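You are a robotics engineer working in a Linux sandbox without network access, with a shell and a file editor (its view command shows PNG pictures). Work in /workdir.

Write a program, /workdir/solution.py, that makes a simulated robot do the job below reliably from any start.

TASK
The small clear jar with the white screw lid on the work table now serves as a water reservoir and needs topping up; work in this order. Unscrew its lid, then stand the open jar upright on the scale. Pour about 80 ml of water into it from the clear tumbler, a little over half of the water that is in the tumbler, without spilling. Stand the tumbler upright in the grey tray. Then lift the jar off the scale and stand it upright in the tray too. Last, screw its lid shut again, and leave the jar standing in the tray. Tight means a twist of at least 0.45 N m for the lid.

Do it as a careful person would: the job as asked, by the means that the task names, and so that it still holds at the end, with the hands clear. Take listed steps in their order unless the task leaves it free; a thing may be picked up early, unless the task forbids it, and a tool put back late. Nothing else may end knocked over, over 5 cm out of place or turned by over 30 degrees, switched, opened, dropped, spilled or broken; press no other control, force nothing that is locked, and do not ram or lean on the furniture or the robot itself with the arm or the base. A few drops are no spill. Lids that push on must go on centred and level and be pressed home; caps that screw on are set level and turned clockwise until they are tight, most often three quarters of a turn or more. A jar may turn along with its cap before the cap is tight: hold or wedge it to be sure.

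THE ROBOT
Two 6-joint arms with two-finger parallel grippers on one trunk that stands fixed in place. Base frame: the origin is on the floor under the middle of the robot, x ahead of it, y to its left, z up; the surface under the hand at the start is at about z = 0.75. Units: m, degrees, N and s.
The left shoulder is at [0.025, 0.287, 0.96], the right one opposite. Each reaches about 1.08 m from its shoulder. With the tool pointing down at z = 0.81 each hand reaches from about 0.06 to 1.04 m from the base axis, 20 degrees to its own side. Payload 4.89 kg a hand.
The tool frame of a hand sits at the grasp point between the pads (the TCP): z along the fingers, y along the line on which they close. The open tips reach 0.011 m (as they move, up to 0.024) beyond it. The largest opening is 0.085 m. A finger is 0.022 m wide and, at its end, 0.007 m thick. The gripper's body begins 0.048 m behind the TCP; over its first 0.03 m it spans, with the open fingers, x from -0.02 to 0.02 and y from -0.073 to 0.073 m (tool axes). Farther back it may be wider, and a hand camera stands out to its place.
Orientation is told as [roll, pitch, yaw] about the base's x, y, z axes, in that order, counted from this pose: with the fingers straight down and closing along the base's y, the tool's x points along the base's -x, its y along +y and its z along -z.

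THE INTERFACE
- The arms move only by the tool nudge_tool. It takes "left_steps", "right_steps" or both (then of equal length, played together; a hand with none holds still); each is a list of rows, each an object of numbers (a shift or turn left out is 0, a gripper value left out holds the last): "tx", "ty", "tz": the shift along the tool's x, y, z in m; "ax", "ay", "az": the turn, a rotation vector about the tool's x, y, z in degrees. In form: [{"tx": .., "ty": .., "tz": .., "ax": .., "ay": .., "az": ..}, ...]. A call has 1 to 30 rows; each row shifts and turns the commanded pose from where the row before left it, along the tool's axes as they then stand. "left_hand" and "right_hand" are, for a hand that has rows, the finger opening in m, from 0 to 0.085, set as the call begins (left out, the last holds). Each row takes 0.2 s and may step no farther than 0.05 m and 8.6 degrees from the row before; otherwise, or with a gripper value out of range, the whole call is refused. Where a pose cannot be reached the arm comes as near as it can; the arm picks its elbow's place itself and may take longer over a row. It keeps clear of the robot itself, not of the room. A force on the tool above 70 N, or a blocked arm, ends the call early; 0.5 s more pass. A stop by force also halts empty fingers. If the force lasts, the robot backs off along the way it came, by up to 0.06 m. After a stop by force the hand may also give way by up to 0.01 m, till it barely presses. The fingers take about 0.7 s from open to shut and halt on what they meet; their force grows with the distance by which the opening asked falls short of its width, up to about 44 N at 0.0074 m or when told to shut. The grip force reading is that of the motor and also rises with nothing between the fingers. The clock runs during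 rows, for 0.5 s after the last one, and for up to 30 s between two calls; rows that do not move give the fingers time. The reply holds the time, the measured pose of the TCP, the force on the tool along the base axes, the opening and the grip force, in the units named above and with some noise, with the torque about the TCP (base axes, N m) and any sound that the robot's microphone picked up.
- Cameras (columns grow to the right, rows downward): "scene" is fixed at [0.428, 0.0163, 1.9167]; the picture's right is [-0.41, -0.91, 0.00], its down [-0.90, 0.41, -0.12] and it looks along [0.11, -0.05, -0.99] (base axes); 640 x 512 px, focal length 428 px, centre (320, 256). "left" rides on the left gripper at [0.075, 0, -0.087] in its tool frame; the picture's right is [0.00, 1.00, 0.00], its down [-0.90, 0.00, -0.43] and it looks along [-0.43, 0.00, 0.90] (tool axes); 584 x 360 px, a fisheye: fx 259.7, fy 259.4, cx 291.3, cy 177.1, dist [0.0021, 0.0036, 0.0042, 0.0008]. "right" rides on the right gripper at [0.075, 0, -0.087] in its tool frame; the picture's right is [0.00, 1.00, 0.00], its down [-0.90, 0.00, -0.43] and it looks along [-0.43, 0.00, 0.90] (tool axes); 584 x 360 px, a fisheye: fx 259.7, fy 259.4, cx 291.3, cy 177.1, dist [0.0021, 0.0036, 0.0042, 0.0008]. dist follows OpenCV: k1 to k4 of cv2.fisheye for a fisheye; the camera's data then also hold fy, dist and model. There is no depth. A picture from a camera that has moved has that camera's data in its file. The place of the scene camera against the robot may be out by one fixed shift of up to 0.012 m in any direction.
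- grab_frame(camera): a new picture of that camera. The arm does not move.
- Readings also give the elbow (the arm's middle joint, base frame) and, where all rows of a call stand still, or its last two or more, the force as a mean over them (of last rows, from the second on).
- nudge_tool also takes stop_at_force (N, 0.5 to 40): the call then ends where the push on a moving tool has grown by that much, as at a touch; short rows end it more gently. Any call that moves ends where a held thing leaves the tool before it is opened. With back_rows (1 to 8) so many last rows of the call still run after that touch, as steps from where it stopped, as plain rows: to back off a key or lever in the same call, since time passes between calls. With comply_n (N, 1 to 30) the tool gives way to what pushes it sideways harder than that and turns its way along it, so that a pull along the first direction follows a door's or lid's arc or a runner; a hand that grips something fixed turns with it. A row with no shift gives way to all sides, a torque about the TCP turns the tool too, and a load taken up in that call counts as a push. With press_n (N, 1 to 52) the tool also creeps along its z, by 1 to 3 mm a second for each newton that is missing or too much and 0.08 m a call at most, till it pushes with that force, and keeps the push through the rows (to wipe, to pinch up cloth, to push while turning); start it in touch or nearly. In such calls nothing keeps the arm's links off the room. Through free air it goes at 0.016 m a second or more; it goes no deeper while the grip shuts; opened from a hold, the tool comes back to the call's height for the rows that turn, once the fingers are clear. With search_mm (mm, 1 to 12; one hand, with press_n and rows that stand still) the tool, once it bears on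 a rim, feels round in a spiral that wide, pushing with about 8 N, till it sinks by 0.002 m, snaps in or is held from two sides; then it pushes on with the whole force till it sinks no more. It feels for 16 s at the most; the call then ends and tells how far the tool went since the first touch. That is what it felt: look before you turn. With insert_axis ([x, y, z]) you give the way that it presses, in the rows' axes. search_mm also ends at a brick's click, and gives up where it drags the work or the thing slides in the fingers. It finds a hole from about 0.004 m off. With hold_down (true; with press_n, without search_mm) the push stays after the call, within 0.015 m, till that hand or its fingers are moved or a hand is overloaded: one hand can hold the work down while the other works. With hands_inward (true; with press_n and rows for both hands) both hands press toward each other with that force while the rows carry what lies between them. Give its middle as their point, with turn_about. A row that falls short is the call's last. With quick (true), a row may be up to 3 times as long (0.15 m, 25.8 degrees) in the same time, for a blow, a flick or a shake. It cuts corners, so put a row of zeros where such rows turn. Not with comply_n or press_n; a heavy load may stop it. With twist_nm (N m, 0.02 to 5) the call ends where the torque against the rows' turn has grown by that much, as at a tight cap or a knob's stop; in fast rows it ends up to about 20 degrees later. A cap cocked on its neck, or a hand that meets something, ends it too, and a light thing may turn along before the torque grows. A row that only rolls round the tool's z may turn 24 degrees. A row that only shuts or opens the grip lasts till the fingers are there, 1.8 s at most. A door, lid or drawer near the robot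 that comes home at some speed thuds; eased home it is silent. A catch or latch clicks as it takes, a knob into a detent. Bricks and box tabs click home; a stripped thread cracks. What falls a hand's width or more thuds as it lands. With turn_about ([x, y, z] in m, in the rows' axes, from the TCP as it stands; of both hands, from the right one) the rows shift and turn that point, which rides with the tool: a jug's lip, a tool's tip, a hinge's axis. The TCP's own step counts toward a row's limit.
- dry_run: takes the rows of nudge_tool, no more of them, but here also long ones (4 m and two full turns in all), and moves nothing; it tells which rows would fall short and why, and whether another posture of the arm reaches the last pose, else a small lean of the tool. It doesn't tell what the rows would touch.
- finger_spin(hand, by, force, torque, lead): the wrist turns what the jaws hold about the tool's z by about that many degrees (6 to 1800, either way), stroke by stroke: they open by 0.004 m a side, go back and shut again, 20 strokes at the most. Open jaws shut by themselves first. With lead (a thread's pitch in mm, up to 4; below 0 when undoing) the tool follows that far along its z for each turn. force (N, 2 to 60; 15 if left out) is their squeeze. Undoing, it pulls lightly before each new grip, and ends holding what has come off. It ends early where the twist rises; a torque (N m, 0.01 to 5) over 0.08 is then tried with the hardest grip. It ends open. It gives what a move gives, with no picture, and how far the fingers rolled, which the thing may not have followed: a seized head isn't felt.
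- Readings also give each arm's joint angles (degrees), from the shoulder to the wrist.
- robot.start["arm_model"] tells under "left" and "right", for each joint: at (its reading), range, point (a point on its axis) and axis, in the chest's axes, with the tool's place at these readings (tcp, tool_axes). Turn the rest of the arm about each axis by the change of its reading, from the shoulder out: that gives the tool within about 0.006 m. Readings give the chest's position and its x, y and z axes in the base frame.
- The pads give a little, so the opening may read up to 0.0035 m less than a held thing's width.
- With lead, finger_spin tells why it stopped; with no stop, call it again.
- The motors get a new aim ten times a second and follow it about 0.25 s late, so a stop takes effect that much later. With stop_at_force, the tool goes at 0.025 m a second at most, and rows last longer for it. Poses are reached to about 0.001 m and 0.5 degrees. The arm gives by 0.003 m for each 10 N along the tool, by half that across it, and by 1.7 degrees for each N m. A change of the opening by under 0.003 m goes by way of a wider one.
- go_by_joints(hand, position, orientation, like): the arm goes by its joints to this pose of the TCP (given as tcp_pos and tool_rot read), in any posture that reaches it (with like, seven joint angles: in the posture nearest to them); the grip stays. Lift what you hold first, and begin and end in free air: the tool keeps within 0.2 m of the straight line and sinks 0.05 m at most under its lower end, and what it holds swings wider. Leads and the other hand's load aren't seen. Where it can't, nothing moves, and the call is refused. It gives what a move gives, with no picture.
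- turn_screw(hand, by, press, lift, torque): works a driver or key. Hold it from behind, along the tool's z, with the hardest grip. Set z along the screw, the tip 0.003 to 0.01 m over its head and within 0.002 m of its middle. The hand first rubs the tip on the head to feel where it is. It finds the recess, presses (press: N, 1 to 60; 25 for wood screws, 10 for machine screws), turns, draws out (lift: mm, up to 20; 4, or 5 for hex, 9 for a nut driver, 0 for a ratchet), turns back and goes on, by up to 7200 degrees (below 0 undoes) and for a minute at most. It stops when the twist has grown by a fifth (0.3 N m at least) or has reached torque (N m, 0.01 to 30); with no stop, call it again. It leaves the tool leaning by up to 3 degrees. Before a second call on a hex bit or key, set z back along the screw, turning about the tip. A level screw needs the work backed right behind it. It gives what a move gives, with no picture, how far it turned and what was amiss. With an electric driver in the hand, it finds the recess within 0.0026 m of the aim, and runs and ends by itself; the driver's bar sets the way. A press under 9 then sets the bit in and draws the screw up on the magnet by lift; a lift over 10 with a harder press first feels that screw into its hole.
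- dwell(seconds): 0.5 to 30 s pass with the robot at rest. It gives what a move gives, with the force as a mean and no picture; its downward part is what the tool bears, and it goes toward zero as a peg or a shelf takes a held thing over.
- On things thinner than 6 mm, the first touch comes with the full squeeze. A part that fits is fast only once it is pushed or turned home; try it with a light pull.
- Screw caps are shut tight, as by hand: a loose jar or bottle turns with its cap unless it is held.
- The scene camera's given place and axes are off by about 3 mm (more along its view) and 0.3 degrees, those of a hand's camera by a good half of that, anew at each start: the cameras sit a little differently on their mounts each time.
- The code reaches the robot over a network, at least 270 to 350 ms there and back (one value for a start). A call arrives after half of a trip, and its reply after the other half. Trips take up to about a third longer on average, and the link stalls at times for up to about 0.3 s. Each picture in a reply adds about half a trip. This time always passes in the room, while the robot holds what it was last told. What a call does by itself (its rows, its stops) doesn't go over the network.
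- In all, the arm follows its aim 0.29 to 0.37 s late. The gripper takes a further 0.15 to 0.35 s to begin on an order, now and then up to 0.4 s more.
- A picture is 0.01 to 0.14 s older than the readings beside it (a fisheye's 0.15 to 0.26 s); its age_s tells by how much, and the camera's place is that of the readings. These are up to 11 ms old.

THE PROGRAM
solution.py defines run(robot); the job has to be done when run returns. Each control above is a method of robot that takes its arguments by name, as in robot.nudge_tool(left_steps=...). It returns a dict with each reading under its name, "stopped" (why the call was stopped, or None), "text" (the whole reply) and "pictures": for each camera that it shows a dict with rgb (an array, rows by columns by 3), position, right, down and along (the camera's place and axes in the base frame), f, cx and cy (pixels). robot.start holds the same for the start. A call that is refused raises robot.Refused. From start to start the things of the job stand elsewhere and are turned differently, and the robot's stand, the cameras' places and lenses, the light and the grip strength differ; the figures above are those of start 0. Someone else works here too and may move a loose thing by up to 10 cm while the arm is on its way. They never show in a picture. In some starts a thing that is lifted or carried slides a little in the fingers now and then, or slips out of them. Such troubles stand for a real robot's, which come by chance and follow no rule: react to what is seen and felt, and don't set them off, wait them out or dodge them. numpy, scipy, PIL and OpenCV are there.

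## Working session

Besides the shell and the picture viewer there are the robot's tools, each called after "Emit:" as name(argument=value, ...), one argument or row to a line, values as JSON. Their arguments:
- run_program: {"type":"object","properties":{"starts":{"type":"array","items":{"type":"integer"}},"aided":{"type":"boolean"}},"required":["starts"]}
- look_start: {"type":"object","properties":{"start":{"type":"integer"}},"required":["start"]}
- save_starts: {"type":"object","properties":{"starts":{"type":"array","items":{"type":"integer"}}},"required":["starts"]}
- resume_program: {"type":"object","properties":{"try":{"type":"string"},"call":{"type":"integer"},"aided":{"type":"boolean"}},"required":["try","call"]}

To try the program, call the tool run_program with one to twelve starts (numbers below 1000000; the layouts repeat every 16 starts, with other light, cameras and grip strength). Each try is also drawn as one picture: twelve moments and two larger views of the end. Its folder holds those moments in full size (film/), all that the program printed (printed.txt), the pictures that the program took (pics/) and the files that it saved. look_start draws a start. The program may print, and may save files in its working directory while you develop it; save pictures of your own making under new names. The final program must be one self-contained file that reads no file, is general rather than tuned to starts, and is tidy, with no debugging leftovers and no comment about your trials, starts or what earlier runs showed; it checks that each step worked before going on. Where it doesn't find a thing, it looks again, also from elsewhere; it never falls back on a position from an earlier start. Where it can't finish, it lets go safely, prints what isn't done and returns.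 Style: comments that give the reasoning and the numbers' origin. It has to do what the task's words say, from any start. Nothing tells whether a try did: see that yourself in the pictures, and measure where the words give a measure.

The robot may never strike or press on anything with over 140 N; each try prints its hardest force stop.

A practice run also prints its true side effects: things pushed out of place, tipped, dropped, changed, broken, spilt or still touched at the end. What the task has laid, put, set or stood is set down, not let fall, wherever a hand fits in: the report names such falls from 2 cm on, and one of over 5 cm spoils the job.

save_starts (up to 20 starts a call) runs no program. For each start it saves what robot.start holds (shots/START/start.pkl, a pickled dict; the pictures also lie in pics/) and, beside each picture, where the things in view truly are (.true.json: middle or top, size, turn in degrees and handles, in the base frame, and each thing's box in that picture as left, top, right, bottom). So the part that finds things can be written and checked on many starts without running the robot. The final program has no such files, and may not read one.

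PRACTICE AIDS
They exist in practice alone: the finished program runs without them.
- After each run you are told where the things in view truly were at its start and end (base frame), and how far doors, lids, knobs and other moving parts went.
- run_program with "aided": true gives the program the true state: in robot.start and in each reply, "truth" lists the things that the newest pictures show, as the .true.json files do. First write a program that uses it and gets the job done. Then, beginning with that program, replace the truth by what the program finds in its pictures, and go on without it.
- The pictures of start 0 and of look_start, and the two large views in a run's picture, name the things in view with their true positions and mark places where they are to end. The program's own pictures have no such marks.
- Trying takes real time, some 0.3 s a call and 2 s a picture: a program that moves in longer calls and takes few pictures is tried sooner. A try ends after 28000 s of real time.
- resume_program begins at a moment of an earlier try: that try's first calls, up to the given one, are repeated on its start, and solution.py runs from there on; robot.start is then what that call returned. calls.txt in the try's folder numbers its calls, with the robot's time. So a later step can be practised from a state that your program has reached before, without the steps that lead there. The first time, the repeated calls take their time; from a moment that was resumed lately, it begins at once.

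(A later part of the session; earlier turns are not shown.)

```bash
cd /workdir && ls && ls dev src && wc -l src/* && cat dev/build.sh && cat src/10_head.py src/20_arm.py
```

```text
dev
pics
runs
shots
solution.py
src
start0
dev:
a.png
aided1.py
b.png
bare.pkl
build.sh
c.sh
c1.py
c2.py
c3.py
c4.py
c5.py
clr.py
clr2.py
d1.py
d2.py
d3.py
d4.py
d5.py
data.py
disp.pkl
e1.py
e2.py
e3.py
e4.py
e5.py
e6.py
e7.py
e8.py
e_jar.txt
e_scale.txt
e_tray.txt
e_tum.txt
f1.py
f2.py
f3.py
flow.py
grid.py
h1.py
h2.py
kin.py
lib.py
m0.png
m1.png
m2.png
m3.png
mk.sh
mock.py
mont.py
mv.py
o0.txt
o1.txt
ov.py
pm.py
pour1.py
pour2.py
pour_common.py
pr.sh
prof.py
pv.py
px.sh
px_head.py
rect.py
screw1.py
seat.py
study.py
study2.py
study3.py
summ.py
t1.py
t2.py
t3.py
t4.py
vs.py
x1.py
x2.py
x3.py
x_lib.py

src:
10_head.py
20_arm.py
30_sight.py
35_models.py
40_hands.py
50_job.py
90_debug.py
   68 src/10_head.py
  263 src/20_arm.py
  205 src/30_sight.py
  102 src/35_models.py
  398 src/40_hands.py
  392 src/50_job.py
   79 src/90_debug.py
 1507 total
#!/bin/bash
# build.sh [final] | build.sh RUN CALL STEP [STOPSTEP]
cd /workdir; cat src/[1-5]*.py > solution.py
[ "$1" = final ] && exit
cat src/90_debug.py >> solution.py
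if [ -n "$2" ]; then python - "$@" >> solution.py <<'P'
import sys,glob,json
d=json.load(open(glob.glob('/workdir/runs/%s*/state_%03d.json'%(sys.argv[1],int(sys.argv[2])))[0]))
print('RESUME = (%r, %r)'%(sys.argv[3],d))
if len(sys.argv)>4: print('DBG["stop"] = %r'%sys.argv[4])
P
fi
python -c "import solution"; rm -f log.txt
"""Top up the jar: unscrew it, pour 80 ml into it on the scale, stand tumbler and jar in the tray, screw it shut.

The right hand holds the jar from the side and reads the scale; the left hand works the lid from above and
the tumbler from the side. Lengths are in m, angles in degrees, places in the base frame.
"""
from functools import partial
from itertools import product, takewhile

import cv2
import numpy as np
from scipy import ndimage
from scipy.spatial.distance import cdist
from scipy.spatial.transform import Rotation

# Sizes of the things, as measured on them.
TABLE = 0.75
JAR_R, JAR_H, NECK_R = 0.036, 0.118, 0.0275
LID_R, LID_H, PITCH = 0.0305, 0.015, 0.0035
LID_SHUT, LID_LOOSE = 0.106, 0.109                # the lid's lower edge over the jar's foot: tight, and laid on
TUMBLER_R, TUMBLER_H = 0.039, 0.092
SCALE_HALF, SCALE_TOP = np.array([0.109, 0.084]), TABLE + 0.018      # its x runs from the display to the pan
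DISPLAY_HALF, DISPLAY_X, PAN_X = (0.0125, 0.031), -0.086, 0.018
TRAY_HALF = np.array([0.084, 0.129])              # to the outside of its rim; the floor is 0.007 less all round
TRAY_FLOOR, TRAY_RIM = TABLE + 0.004, TABLE + 0.030
CLUTTER = 0.03                                    # the tools and parts that lie about are no higher

UP = np.array([0.0, 0.0, 1.0])
OPEN = 0.085


class Trouble(Exception):
    """A step did not work and cannot be put right."""


class Slipped(Exception):
    """A thing has left the fingers, or hangs in them too badly to go on. The argument is that thing."""


def at(xy, z):
    return np.array([xy[0], xy[1], z], float)


def heading(angle):
    """The level unit vector at this bearing."""
    return np.array([np.cos(np.radians(angle)), np.sin(np.radians(angle)), 0.0])


def bearing(v):
    return np.degrees(np.arctan2(v[1], v[0]))


def turn(axis, angle):
    return Rotation.from_rotvec(np.asarray(axis, float) * np.radians(angle)).as_matrix()


def turn_between(Ra, Rb):
    """The rotation vector (degrees, base axes) that takes Ra to Rb."""
    return np.degrees(Rotation.from_matrix(Rb @ Ra.T).as_rotvec())


def upright(axis):
    """The least turn that makes this axis point up."""
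    return turn(np.cross(axis, UP), np.degrees(1 / np.sinc(np.arccos(min(axis[2], 1.0)) / np.pi)))


def norm(v):
    return float(np.linalg.norm(v))


# ----------------------------------------------------------------------------------------------------------------
# The arms
# ----------------------------------------------------------------------------------------------------------------

# Link lengths, joint ranges and the right arm's base, from robot.start["arm_model"]; the left arm is its mirror.
UPPER, FORE, SIDE, WRIST, HAND = 0.425, 0.392, 0.134, 0.100, 0.242
SHOULDER = np.array([0.06, -0.42, 0.96])
RANGES = np.array([[-170, 170], [-95, 112], [2, 164], [-66, 273], [-170, 170], [-175, 175]], float)
TRUNK_FRONT, TRUNK_TOP = 0.18, 0.805              # the plate that bears the arms, as far as dry_run keeps off it
POINTING_DOWN = np.diag([-1.0, 1.0, -1.0])


def from_side(azimuth, dip):
    """Tool axes with the fingers pointing at this bearing, dip below level, the camera on top."""
    ahead, d = heading(azimuth), np.radians(dip)
    z = np.cos(d) * ahead - np.sin(d) * UP
    x = np.sin(d) * ahead + np.cos(d) * UP
    return np.stack([x, np.cross(z, x), z], 1)


def from_above(azimuth, lean=0.0):
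    """Tool axes with the fingers pointing down, leaning toward this bearing, the camera behind them."""
    return from_side(azimuth, 90.0 - lean) * [-1, -1, 1]


def dip_of(R):
    return -np.degrees(np.arcsin(np.clip(R[2, 2], -1, 1)))


def tip_reach(width):
    """How far the fingertips stand beyond the TCP: they swing forward from 0.011 to 0.024 as they close."""
    return float(np.interp(width, [0.0, 0.04, 0.061, 0.072, 0.085], [0.024, 0.0225, 0.019, 0.016, 0.011]))


def rod(a, b, radius, count):
    return np.c_[np.linspace(a, b, count), np.full(count, radius)]


def hand_balls(width):
    """The gripper as balls (x, y, z, radius) in the tool frame, measured from pictures of it."""
    half, tip = width / 2, tip_reach(width)
    balls = [[0.081, 0, -0.098, 0.020], [0.055, 0, -0.113, 0.011],       # the camera and its stalk
             [-0.039, 0, -0.098, 0.018], [-0.039, 0, -0.110, 0.018],     # the plug box opposite to it
             [0, 0, -0.115, 0.039], [0, 0, -0.150, 0.040]]
    for s in (1, -1):
        balls += [[0, s * half, tip - 0.010, 0.012], [0, s * half, tip - 0.028, 0.012], [0, s * 0.017, -0.072, 0.025]]
        balls += list(rod([0, s * (half + 0.015), tip - 0.052], [0, s * 0.054, -0.082], 0.017, 4))
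    return np.array(balls)


def upright_balls(radius, height):
    """A vessel with its foot at the origin as rings of small balls, which follow its wall and flat ends closely."""
    ring = np.array([heading(a) for a in range(0, 360, 30)] + [np.zeros(3)]) * (radius - 0.007)
    return np.vstack([np.c_[ring + z * UP, np.full(len(ring), 0.008)]
                      for z in np.linspace(0.008, height - 0.008, 1 + int(height / 0.016))])


def placed(balls, p, R=np.eye(3), margin=0.0):
    return np.c_[p + balls[:, :3] @ R.T, balls[:, 3] + margin]


def gap(a, b):
    """The least distance between two sets of balls."""
    return float((cdist(a[:, :3], b[:, :3]) - a[:, 3:] - b[:, 3]).min())


# A path is a function from 0..1 to a pose of the tool (p, R).

def straight(pa, Ra, pb, Rb):
    spin = turn_between(Ra, Rb)
    return lambda s: (pa + s * (pb - pa), turn(spin, s) @ Ra)


def pieces(path, step, spin):
    """Into how many equal pieces a path must be cut for none to shift by over step or turn by over spin."""
    poses = [path(s) for s in np.linspace(0, 1, 21)]
    return int(np.ceil(20 * max(max(norm(pb - pa) / step, norm(turn_between(Ra, Rb)) / spin)
                                for (pa, Ra), (pb, Rb) in zip(poses, poses[1:])) - 1e-3))


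def rows_through(poses):
    return [dict(zip(("tx", "ty", "tz", "ax", "ay", "az"),
                     map(float, np.r_[Ra.T @ (pb - pa), Ra.T @ turn_between(Ra, Rb)])))
            for (pa, Ra), (pb, Rb) in zip(poses, poses[1:])]


class Arm:
    """One arm: its readings, its kinematics and its moves."""

    def __init__(self, robot, readings, side):
        self.robot, self.readings, self.side = robot, readings, side
        self.mirror = np.array([1.0, 1.0 if side == "right" else -1.0, 1.0])
        self.mount = None                         # its camera's place in the tool frame
        self.held = None

    def read(self, name):
        return self.readings[f"{self.side}_{name}"]

    @property
    def p(self):
        return np.array(self.read("tcp_pos"))

    @property
    def R(self):
        return Rotation.from_euler("xyz", self.read("tool_rot"), degrees=True).as_matrix() @ POINTING_DOWN

    @property
    def width(self):
        return self.read("width")

    @property
    def twist(self):
        """The torque that resists a clockwise turn about the vertical."""
        return self.read("ft_torque")[2]

    @property
    def flipped(self):
        """With the wrist flipped the forearm lies above a level hand, as a grip from the side needs; not flipped,
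        a hand that points down reaches 0.2 m farther."""
        return self.read("joint angles")[5] < 0

    def solve(self, p, R, flipped):
        """Joint angles and the links as balls for a pose of the tool, elbow up; None if it is out of reach."""
        x, z = R[:, 0] * self.mirror, R[:, 2] * self.mirror
        w3 = p * self.mirror - HAND * z
        w = w3 - SHOULDER
        if np.hypot(w[0], w[1]) < SIDE + 0.01:
            return None
        q1 = bearing(w) - np.degrees(np.arcsin(SIDE / np.hypot(w[0], w[1])))
        out, across = heading(q1), heading(q1 + 90)
        sign = -1 if flipped else 1
        pitch = np.arctan2(-sign * (z @ out), -sign * z[2])
        link = np.cos(pitch) * out - np.sin(pitch) * UP
        a, b = (w - WRIST * link) @ out, (w - WRIST * link)[2]
        cos_elbow = (a * a + b * b - UPPER ** 2 - FORE ** 2) / (2 * UPPER * FORE)
        if abs(cos_elbow) > 1:
            return None
        q3 = np.arccos(cos_elbow)
        q2 = np.arctan2(a, b) - np.arctan2(FORE * np.sin(q3), UPPER + FORE * cos_elbow)
        q4 = (np.degrees(q2 + q3 - pitch) + 76.5) % 360 - 76.5      # wrapped midway between the joint's two ends
        q5 = sign * np.arccos(np.clip(z @ across, -1, 1))
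        q6 = np.arctan2(x @ np.cross(link, z), -x @ link)
        joints = np.array([q1, np.degrees(q2), np.degrees(q3), q4, np.degrees(q5), np.degrees(q6)])
        elbow = SHOULDER + UPPER * (np.sin(q2) * out + np.cos(q2) * UP)
        w2 = w3 - WRIST * link
        w1 = w2 - SIDE * across
        links = np.vstack([rod(SHOULDER - 0.15 * UP, SHOULDER, 0.07, 3),
                           rod(SHOULDER + SIDE * across, elbow + SIDE * across, 0.06, 6),
                           rod(elbow, w1, 0.048, 8), rod(w1 - 0.02 * across, w2, 0.043, 4),
                           rod(w2 - 0.02 * link, w3, 0.043, 3), rod(w3 - 0.02 * z, w3 + 0.06 * z, 0.043, 3)])
        links[:, :3] *= self.mirror
        return joints, links

    def shape(self, p, R, width=OPEN, bend=10.0):
        """The whole arm as balls, or None if the pose is not comfortably in reach: the elbow bent by at least
        bend, no joint near its end, the wrist well off its singular line, the hand clear of its own arm."""
        solved = self.solve(p, R, self.flipped)
        if solved is None:
            return None
        q, links = solved
        if (q < RANGES[:, 0] + 5).any() or (q > RANGES[:, 1] - 5).any() or q[2] < bend or not 22 < abs(q[4]) < 158:
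            return None
        # The first 9 balls are the base and the upper arm, the next 8 the forearm, the last 6 the outer wrist.
        hand, (x, _, z, radius) = placed(hand_balls(width), p, R), links[-6:].T
        over_trunk = np.hypot(np.maximum(x - TRUNK_FRONT, 0), np.maximum(z - TRUNK_TOP, 0)) - radius
        if over_trunk.min() < 0.005 or x.min() < 0.07 or (links[3:, 2] - links[3:, 3]).min() < TABLE + CLUTTER:
            return None
        # The straighter the wrist's first joint, the sooner its housing meets the upper arm as the elbow folds.
        if q[2] > 143.5 + max(q[3], 0) / 7 or gap(links[:9], links[-6:]) < 0.015 or gap(links[:17], hand) < 0.015:
            return None
        return np.vstack([links, hand])

    def present_shape(self):
        hand = placed(hand_balls(self.width), self.p, self.R)
        solved = self.solve(self.p, self.R, self.flipped)
        return hand if solved is None else np.vstack([solved[1], hand])

    def swing(self, pa, Ra, pb, Rb, bulge):
        """The path that takes the wrist round the arm's base, so that it never cuts through the part out of reach.
        bulge bends it sideways."""
        spin, base = turn_between(Ra, Rb), SHOULDER * self.mirror
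        start, end = (np.array([norm(w[:2]), bearing(w), w[2]])
                      for w in (pa - HAND * Ra[:, 2] - base, pb - HAND * Rb[:, 2] - base))
        aside = bulge * heading(bearing(pb - pa) + 90)

        def path(s):
            r, angle, z = start + s * (end - start)
            R = turn(spin, s) @ Ra
            return base + r * heading(angle) + z * UP + HAND * R[:, 2] + aside * np.sin(np.pi * s), R
        return path

    def screw(self, centre, angle):
        """The path that turns the tool about the upright line through centre, rising as the lid's thread does."""
        p, R = self.p, self.R
        return lambda s: (centre + turn(UP, s * angle) @ (p - centre) + s * angle / 360 * PITCH * UP,
                          turn(UP, s * angle) @ R)

    def call(self, control, **arguments):
        """Returns why the call was stopped, or None. Fingers that have closed to well under the jar's neck, the
        narrowest that there is to hold, have lost their load."""
        reply = getattr(self.robot, control)(**arguments)
        self.readings.update(reply)
        if self.held and self.width < 2 * NECK_R - 0.01:
            raise Slipped(self.held)
        return reply["stopped"]

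    def play(self, rows, **options):
        return self.call("nudge_tool", **{f"{self.side}_steps": rows}, **options)

    def follow(self, *paths, step=0.04, spin=7.0, **options):
        """Play paths in rows of at most step and spin, each eased in and out, in as few calls of 30 rows as can be.
        Returns why it stopped, or None."""
        calls = []
        for path in paths:
            full_rows = pieces(path, step, spin)
            parts = int(np.ceil(full_rows / 27))
            for k in range(parts):
                count = int(np.ceil(full_rows / parts)) + 2
                ease = np.minimum(3, np.minimum(np.arange(1, count + 1), np.arange(count, 0, -1)))
                rows = rows_through([path((k + s) / parts) for s in np.r_[0, np.cumsum(ease)] / ease.sum()])
                if not calls or len(calls[-1]) + len(rows) > 30:
                    calls.append([])
                calls[-1] += rows
        return next(filter(None, (self.play(rows, **options) for rows in calls)), None)

    def move(self, p, R=None, **options):
        return self.follow(straight(self.p, self.R, p, self.R if R is None else R), **options)

    def settle(self, p, R, within=0.001):
        """Correct the small miss that is left after a move. The joints have some play, so a full correction
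        would overshoot."""
        if pieces(straight(self.p, self.R, p, R), 0.008, 4) > 1:
            self.move(p, R, step=0.012, spin=4)
        for _ in range(4):
            if norm(p - self.p) < within and norm(turn_between(self.R, R)) < 600 * within:
                return
            self.play(rows_through([straight(self.p, self.R, p, R)(s) for s in (0, 0.4, 0.8)]))

    def touch(self, shift, force=3.0, step=0.0012):
        """Creep along shift till the push grows by force, and tell if it did. The stop comes 0.3 s late, which at
        the usual pace is under 2 mm or about 10 N."""
        return self.move(self.p + shift, step=step, stop_at_force=force) is not None

    def load(self):
        """The weight that the hand bears, in N."""
        self.call("dwell", seconds=1.0)
        return -self.read("contact_force")[2]

    def grip(self, width):
        self.play([{}], **{f"{self.side}_hand": float(width)})

    def change_posture(self, p, R, flipped):
        joints = self.solve(p, R, flipped)[0]
        angles = Rotation.from_matrix(R @ POINTING_DOWN).as_euler("xyz", degrees=True)
        self.call("go_by_joints", hand=self.side, position=p.tolist(), orientation=angles.tolist(),
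                  like=np.insert(joints, 2, 0.0).tolist())
        if self.flipped != flipped or norm(self.p - p) > 0.02:
            raise Trouble(f"the {self.side} arm did not get into its posture")

    def look(self):
        picture = self.robot.grab_frame(camera=self.side)["pictures"][self.side]
        return View(picture, self.p + self.R @ self.mount)
```

```bash
cd /workdir && cat src/40_hands.py
```

```text
# ----------------------------------------------------------------------------------------------------------------
# Handling: finding, taking, carrying and setting down
# ----------------------------------------------------------------------------------------------------------------

CARRY = TABLE + CLUTTER + 0.008       # the height of a carried thing's foot: over the clutter and the tray's rim
BACK = 0.07                           # this far back, the fingertips are 0.025 short of a vessel


class Thing:
    """A round thing: how a hand takes it, and what is known of its place. It either stands on its foot or sits in
    the hand."""

    def __init__(self, name, model, arm, width, slants):
        self.name, self.model, self.arm, self.width = name, model, arm, width
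        self.slants = slants                      # the hand's slants that can take it, the best first
        self.slant = slants[0]                    # the one that it was last taken with
        self.foot = None                          # where it stands or last stood
        self.seat = None                          # its foot and axis in the tool frame, while it is held

    def place(self):
        """Its foot and axis."""
        if self.arm.held is not self:
            return self.foot, UP
        return self.arm.p + self.arm.R @ self.seat[0], self.arm.R @ self.seat[1]

    def balls(self, foot, axis, margin=0.0):
        return placed(upright_balls(self.model.radius, self.model.height), foot, upright(axis).T, margin)

    def has_slid(self):
        """Whether it is held too far from its proper grip to be worked with."""
        return norm(self.grip_point(self.place()[0], self.arm.R) - self.arm.p) > 0.012

    def carried_to(self, foot, R):
        """The pose of the hand, with axes as near to R as can be, that has the held thing upright at foot."""
        R = upright(R @ self.seat[1]) @ R
        return foot - R @ self.seat[0], R


class Vessel(Thing):
    """It is taken from the side. holds gives, for each dip of the hand, the TCP's height over the vessel's foot and
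    how far it stops short of the axis, which keeps the palm off the vessel."""
    flipped, azimuths, axes = True, range(-120, 121, 3), staticmethod(from_side)

    def __init__(self, name, model, arm, width, holds):
        super().__init__(name, model, arm, width, list(holds))
        self.holds = holds

    def grip_point(self, foot, R):
        height, short = self.holds[min(self.holds, key=lambda dip: abs(dip - dip_of(R)))]
        return foot + height * UP - short * heading(bearing(R[:, 2]))

    def approach(self, R):
        back = -BACK * heading(bearing(R[:, 2]))
        return [back + 0.1 * UP, back + 0.015 * UP, np.zeros(3)]


class Lid(Thing):
    """It is taken from above; where the arm is at its full stretch, the hand leans away from the robot."""
    flipped, azimuths, axes = False, range(-115, 65, 5), staticmethod(from_above)

    def grip_point(self, foot, R):
        """The lowest corner of the fingertips, 0.011 off their middle, ends 2.5 mm over the lid's lower edge."""
        return foot + (0.0025 - tip_reach(self.width) * R[2, 2] + 0.011 * abs(R[2, 0])) * UP

    def approach(self, R):
        return [0.1 * UP, 0.03 * UP, np.zeros(3)]


class Hands:
    """What the two arms can do with the things on the table, and what is known of where these are."""

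    def __init__(self, robot):
        self.robot = robot
        readings = dict(robot.start)
        self.left, self.right = self.arms = [Arm(robot, readings, side) for side in ("left", "right")]
        # The jar is held on its label, and level, which keeps the hand's camera out of the way of the work on the
        # lid. The tumbler is held low, so that the fingers clear the jar's mouth, and with enough dip for the wrist
        # to clear the table. The steeper holds are for a vessel that stands close to the robot.
        self.jar = Vessel("jar", SHUT_JAR, self.right, 0.0716, {1: (0.078, 0.006), 7: (0.078, 0.006), 50: (0.088, 0.005)})
        self.tumbler = Vessel("tumbler", TUMBLER, self.left, 0.0763, {16: (0.052, 0.003), 45: (0.068, 0.005)})
        self.lid = Lid("lid", LID, self.left, 0.0607, (0, 15, 25, 35))
        self.flats = {}                           # (x, y, yaw) of SCALE and TRAY

    # ---- what is where ----

    def loose(self, without=None):
        """The things whose own place is known; a lid that is on the jar has none."""
        return [t for t in (self.jar, self.tumbler, self.lid) if t is not without and t.place()[0] is not None]

    def on(self, flat, x, y, z):
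        """A point given in the axes of the scale or the tray."""
        pose = self.flats[flat]
        return at(pose, z) + turn(UP, pose[2]) @ [x, y, 0.0]

    def floor(self, xy):
        """For each place, the height of what a thing stands on there."""
        z = np.full(len(xy), TABLE)
        for flat, half, height in ((SCALE, SCALE_HALF, SCALE_TOP), (TRAY, TRAY_HALF, TRAY_FLOOR)):
            local = (xy - self.flats[flat][:2]) @ turn(UP, self.flats[flat][2])[:2, :2]
            z[(np.abs(local) < half).all(1)] = height
        return z

    def footing(self, xy):
        return at(xy, self.floor(np.array([xy[:2]]))[0])

    def vacant(self, xy, without=None):
        """One round thing fits another's model fairly well, so no find may overlap a known thing."""
        return all(norm(xy - t.place()[0][:2]) > 0.055 or t.place()[0][2] > TABLE + 0.1 for t in self.loose(without))

    def scene(self):
        return View(self.robot.grab_frame(camera="scene")["pictures"]["scene"])

    def hunt(self, name, find, ranges, step, enough, allowed, views=None):
        """Search with all cameras; if that fails, move the empty hands and search again."""
        for where in (None, (0.5, 0.4), (0.45, 0.2), (0.65, 0.25)):
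            for arm in self.arms:
                if where and not arm.held:
                    p = at(where, 1.12) * arm.mirror * [1, -1, 1]
                    self.travel(arm, p, from_side(25 * arm.mirror[1], 40) if arm.flipped else from_above(0))
            pose = locate(find, views or [self.scene()] + [arm.look() for arm in self.arms], ranges, step, enough, allowed)
            if pose is not None:
                return pose
            views = None
        raise Trouble(f"the {name} is not to be seen standing on the table")

    def hunt_for(self, thing, ranges, views=None):
        xy = self.hunt(thing.name, partial(thing.model.search, floor=self.floor), ranges, 0.005,
                       2.8 * thing.model.sure, partial(self.vacant, without=thing), views)
        thing.foot = self.footing(xy)

    def sight(self, thing, view):
        """Find a standing thing in a close picture, up to 0.12 from where it was, and tell if it is there. A chance
        fit just where it was is unlikely, so there a fainter outline will do, as in the shadow of the hand."""
        fits = [(score / 0.6 if norm(xy - thing.foot[:2]) < 0.004 else score, xy)
                for reach, step in ((0.008, 0.002), (0.12, 0.003))
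                for score, xy in thing.model.search(view, near(thing.foot[:2], reach), step, self.floor)[:3]]
        score, xy = max((f for f in fits if self.vacant(f[1], thing)), key=lambda f: f[0], default=(0, None))
        if score > thing.model.sure:
            thing.foot = self.footing(xy)
        return score > thing.model.sure

    def check_scene(self):
        """Someone may have moved a thing since it was last seen. Believe so where the scene camera shows it clearly
        better elsewhere; its error of up to 0.016 is put right by a close look when the hand gets there."""
        view = self.scene()

        def moved(find, pose, step, sure):
            here = max((score for score, fit in find(view, near(pose, 0.016), 0.004) if norm((fit - pose)[:2]) < 0.02),
                       default=0)
            score, there = find(view, near(pose[:2], 0.12) + near(pose, 0.05)[2:], step)[0]
            return there if score > max(sure, here + 0.12) else None
        for flat, pose in self.flats.items():
            there = moved(flat.search, pose, 0.012, 0.33)
            self.flats[flat] = pose if there is None else there
        for thing in self.loose():
            if thing.arm.held is not thing:
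                there = moved(partial(thing.model.search, floor=self.floor), thing.foot[:2], 0.005, 1.5 * thing.model.sure)
                if there is not None and self.vacant(there, thing):
                    thing.foot = self.footing(there)

    def check_seat(self, thing):
        """See how the thing sits in the fingers now, and tell if it could be seen."""
        arm, model = thing.arm, HELD_LID if thing is self.lid else thing.model
        score, foot, axis = model.search_held(arm.look(), *thing.place(), arm.p, arm.R)
        if score < 0.7 * model.sure:
            return False
        # The fit's own scatter is 2 degrees for the glass, so a smaller lean is none.
        top, known = foot + model.height * axis, thing.place()[1]
        axis = known if norm(axis - known) < np.radians(4) else axis
        thing.seat = (top - model.height * axis - arm.p) @ arm.R, axis @ arm.R
        return True

    def stands(self, thing):
        """Whether a thing that is still in the fingers would stay standing without them."""
        foot, axis = thing.place()
        under = self.floor(np.array([foot + 0.02 * heading(a) for a in range(0, 360, 45)])[:, :2])
        return bool((np.abs(under - foot[2]) < 0.008).all()) and axis[2] > np.cos(np.radians(12))

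    # ---- planning ----

    def tall(self, arm, without=None):
        """What an arm should stay well away from, as balls with a margin: the other arm and the round things."""
        other = self.left if arm is self.right else self.right
        return np.vstack([placed(other.present_shape(), np.zeros(3), margin=0.009)]
                         + [t.balls(*t.place(), 0.003 if t is self.lid else 0.008)
                            for t in self.loose(without) if t is not arm.held])

    def low(self):
        """What it may pass closely over: the scale and the tray's rim."""
        if len(self.flats) < 2:
            return np.array([[0, 0, 0, 0.0]])
        top = grid(*[np.arange(0.01 - half, half - 0.009, 0.018) for half in SCALE_HALF], [SCALE_TOP - 0.011], [0.013])
        x, y = TRAY_HALF - 0.003
        corners = np.array([[x, y, 1], [x, -y, 1], [-x, -y, 1], [-x, y, 1]]) * [1, 1, TRAY_RIM - 0.003]
        rim = np.vstack([rod(corners[k - 1], corners[k], 0.005, 22) for k in range(4)])
        return np.vstack([placed(balls, at(self.flats[flat], 0), turn(UP, self.flats[flat][2]))
                          for flat, balls in ((SCALE, top), (TRAY, rim))])

    def way(self, arm, p, R, without=None):
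        """The lowest and straightest clear way up, across and down to a pose, or None. A load goes round what is in
        its way rather than over it, so that it would not fall far."""
        obstacles, here, axes = np.vstack([self.tall(arm, without), self.low()]), arm.p, arm.R
        load = placed(arm.held.balls(*arm.held.place()), -here @ axes, axes.T) if arm.held else np.zeros((0, 4))

        def room(p, R):
            shape = arm.shape(p, R, arm.width, bend=3)
            return -1.0 if shape is None else gap(np.vstack([shape, placed(load, p, R)]), obstacles)

        def clear(path, least):
            return all(room(*path(s)) > least for s in np.linspace(0, 1, 1 + pieces(path, 0.015, 5))[1:])

        def lowest(p, R):
            """The TCP's height at which hand and load are over the clutter."""
            balls = placed(np.vstack([hand_balls(arm.width), load]), p, R)
            return p[2] + CARRY - (balls[:, 2] - balls[:, 3]).min()
        heights = np.arange(max(lowest(here, axes), lowest(p, R)), 1.3, 0.04)
        bulges = (0, 0.05, -0.05, 0.1, -0.1, 0.15, -0.15, 0.2, -0.2) if arm.held else (0, 0.1, -0.1)
        # Both ends may lie within a margin, as where a thing stands; the way must not go deeper into it.
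        at_start, at_end = (np.clip(room(*pose), -0.01, 0) - 0.001 for pose in ((here, axes), (p, R)))
        climbing_cost = 10 if arm.held else 1
        for z, bulge in sorted(product(heights, bulges), key=lambda way: climbing_cost * way[0] + abs(way[1])):
            a, b = at(here, max(z, here[2])), at(p, max(z, p[2]))
            up, across, down = straight(here, axes, a, axes), arm.swing(a, axes, b, R, bulge), straight(b, R, p, R)
            if clear(across, 0) and clear(up, at_start) and clear(down, at_end):
                return up, across, down
        return None

    def grips(self, thing, foot, slant, azimuths=None):
        """The hand's axes that can take or leave a thing at foot. First come those with most room round the hand
        and in the elbow, and with the wrist farthest from its singular line."""
        arm, tall, low = thing.arm, self.tall(thing.arm, thing), self.low()
        rated = []
        for R in (thing.axes(azimuth, slant) for azimuth in azimuths or thing.azimuths):
            points = [thing.grip_point(foot, R) + shift for shift in [0.04 * UP] + thing.approach(R)]
            shapes = list(takewhile(lambda shape: shape is not None, (arm.shape(p, R) for p in points)))
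            if len(shapes) < len(points):
                continue
            room, joints = gap(np.vstack(shapes), tall), np.array([arm.solve(p, R, arm.flipped)[0] for p in points])
            if room > 0 and gap(np.vstack(shapes), low) > 0:
                rated.append((1000 * min(room, 0.03) + min(160 - joints[:, 2].max(), joints[:, 2].min(), 30)
                              - 0.15 * abs(abs(joints[-1, 4]) - 90) - 0.02 * abs(joints[-1, 5]), R))
        return [R for _, R in sorted(rated, key=lambda grip: -grip[0])]

    def best_grip(self, thing, foot, slant=None, azimuths=None):
        return next(iter(self.grips(thing, foot, thing.slant if slant is None else slant, azimuths)), None)

    # ---- moves ----

    def clear_way(self, arm, p, R, without=None):
        way = self.way(arm, p, R, without)
        if way is None:
            raise Trouble(f"the {arm.side} arm has no clear way")
        return way

    def travel(self, arm, p, R, without=None):
        stopped = arm.follow(*self.clear_way(arm, p, R, without))
        if stopped and arm.held:
            raise Slipped(arm.held)
        if stopped or norm(arm.p - p) > 0.02:
            raise Trouble(f"the {arm.side} arm was stopped on its way")

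    def carry(self, thing, foot, R):
        """Bring the held thing to hang upright at foot. A vessel that slides in the fingers lands on the table while
        they still hold its top, and dragged on it would tip or push things away. So it goes low, slowly and by feel:
        the hand must bear over half of the empty jar's 1.8 N, and stops at a push that would shift the tray."""
        arm = thing.arm
        if thing is self.lid:
            return self.travel(arm, *thing.carried_to(foot, R))
        for _ in range(8):
            up, across, down = self.clear_way(arm, *thing.carried_to(foot, R))
            arm.follow(up, step=0.015)
            if arm.load() > 1 and not arm.follow(across, down, step=0.02, stop_at_force=2) and arm.load() > 1:
                return None
            if not self.check_seat(thing) and arm.load() < 1 or self.stands(thing):
                raise Slipped(thing)
        raise Trouble(f"the {thing.name} keeps meeting something on its way")

    def make_way(self, arm):
        """Take an empty hand up and out to its own side, where it is in nobody's way."""
        p = np.array([0.62, -0.45, 1.05]) if arm.flipped else np.array([0.52, -0.47, 1.12])
        self.travel(arm, p * arm.mirror, from_side(0, 15) if arm.flipped else from_above(0))

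    def take_posture(self, arm, flipped):
        """The hand swings wide as the wrist turns over, so that is done high up and out at the side."""
        if arm.flipped != flipped:
            self.make_way(arm)
            p = np.array([0.64, -0.47, 1.08]) if flipped else np.array([0.52, -0.47, 1.12])
            arm.change_posture(p * arm.mirror, from_side(0, 15) if flipped else from_above(0), flipped)

    def close_on(self, thing, foot):
        """Shut the fingers and tell if they hold the thing. They bring it to their middle."""
        arm = thing.arm
        arm.grip(0.0)
        if abs(arm.width - thing.width) > 0.004:
            arm.grip(OPEN)
            return False
        foot = foot - arm.R[:, 1] * ((foot - arm.p) @ arm.R[:, 1])
        arm.held, thing.seat = thing, ((foot - arm.p) @ arm.R, UP @ arm.R)
        return True

    def reach_round(self, thing, R, stages):
        """Bring the open fingers round a standing thing, looking at each stage whether it is still there."""
        arm = thing.arm
        for k in stages:
            aim = thing.foot
            p = thing.grip_point(aim, R) + thing.approach(R)[k]
            if k == 0:
                self.travel(arm, p, R)
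            elif k == 1:
                arm.move(p, R)
            elif norm(p - arm.p) > 0.003:
                arm.move(p, R, **(dict(step=0.005, stop_at_force=5) if thing is self.lid else dict(step=0.012)))
            seen = self.sight(thing, arm.look())
            # The open fingers have 4 mm to spare on each side of the tumbler.
            if not seen or norm(thing.foot - aim) > (0.025, 0.008, 0.003)[k]:
                if k == 2:
                    arm.move(arm.p + thing.approach(R)[1], step=0.012)
                if not seen:
                    self.travel(arm, at(arm.p, max(arm.p[2], 1.0)), arm.R, without=thing)
                    self.hunt_for(thing, near(thing.foot[:2], 0.2))
                return False
        arm.settle(thing.grip_point(thing.foot, R), R, 0.0015)
        return True

    def choose_grip(self, thing, slants):
        for slant in slants:
            for R in self.grips(thing, thing.foot, slant)[:18:2]:
                if self.way(thing.arm, thing.grip_point(thing.foot, R) + thing.approach(R)[0], R):
                    thing.slant = slant
                    return R
        raise Trouble(f"there is no room to take the {thing.name}")

    def take(self, thing, slants=None):
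        arm = thing.arm
        if arm.held is thing:
            return
        self.take_posture(arm, thing.flipped)
        for _ in range(6):
            already_round = norm(thing.grip_point(thing.foot, arm.R) - arm.p) < 0.006
            R = arm.R if already_round else self.choose_grip(thing, slants or thing.slants)
            if self.reach_round(thing, R, (2,) if already_round else (0, 1, 2)):
                if self.close_on(thing, thing.foot):
                    return
                arm.move(arm.p + thing.approach(R)[1], step=0.012)
        raise Trouble(f"the {thing.name} could not be gripped")

    def stand(self, thing, where, R, on_arrival=None):
        """Carry the held thing to where(misses) and set it down there by feel; the fingers stay shut. on_arrival gets
        a picture taken over the place, and may correct it."""
        arm = thing.arm
        if R is None:
            raise Trouble(f"there is no room to set the {thing.name} down")
        for misses in range(4):
            self.carry(thing, at(where(misses), CARRY), R)
            if on_arrival:
                on_arrival(arm.look())
            foot = where(misses)
            arm.settle(*thing.carried_to(at(foot, CARRY), R), 0.002)
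            touched = (arm.touch((foot[2] + 0.005 - thing.place()[0][2]) * UP, force=5, step=0.004)
                       or arm.touch(-0.024 * UP))
            # Met too early or too late, it has either slid in the fingers or come down on an edge.
            if abs(thing.place()[0][2] - foot[2]) > 0.004:
                self.check_seat(thing)
            if touched and self.stands(thing):
                thing.foot = self.footing(thing.place()[0])
                return
        raise Trouble(f"the {thing.name} did not come to stand")

    def release(self, thing, leave=True):
        arm = thing.arm
        thing.foot, arm.held = self.footing(thing.place()[0]), None
        arm.grip(OPEN)
        if leave:
            arm.move(arm.p + (0.08 * UP if thing is self.lid else thing.approach(arm.R)[1]), step=0.015)
        elif norm(thing.grip_point(thing.foot, arm.R) - arm.p) > 0.004:
            arm.move(thing.grip_point(thing.foot, arm.R), step=0.012)

    def put(self, thing, where, R, on_arrival=None, leave=True):
        """Stand it there, let go and see that it does stand there. Gives that picture."""
        self.stand(thing, where, R, on_arrival)
        self.release(thing, leave)
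        view = thing.arm.look()
        if not self.sight(thing, view) or thing.foot[2] != where(0)[2]:
            raise Slipped(thing)
        return view

    def lower_and_release(self, thing):
        """Whatever still hangs in the fingers is let down till it meets something, so that it does not fall."""
        arm = thing.arm
        if arm.held is thing:
            thing.foot, arm.held = thing.place()[0], None
            hand = placed(hand_balls(arm.width), arm.p, arm.R)
            depth = min(thing.foot[2] - TABLE + 0.005, (hand[:, 2] - hand[:, 3]).min() - TABLE - 0.002)
            if arm.width > 0.01 and depth > 0:
                arm.touch(-depth * UP, step=0.003)
            self.release(thing)
```

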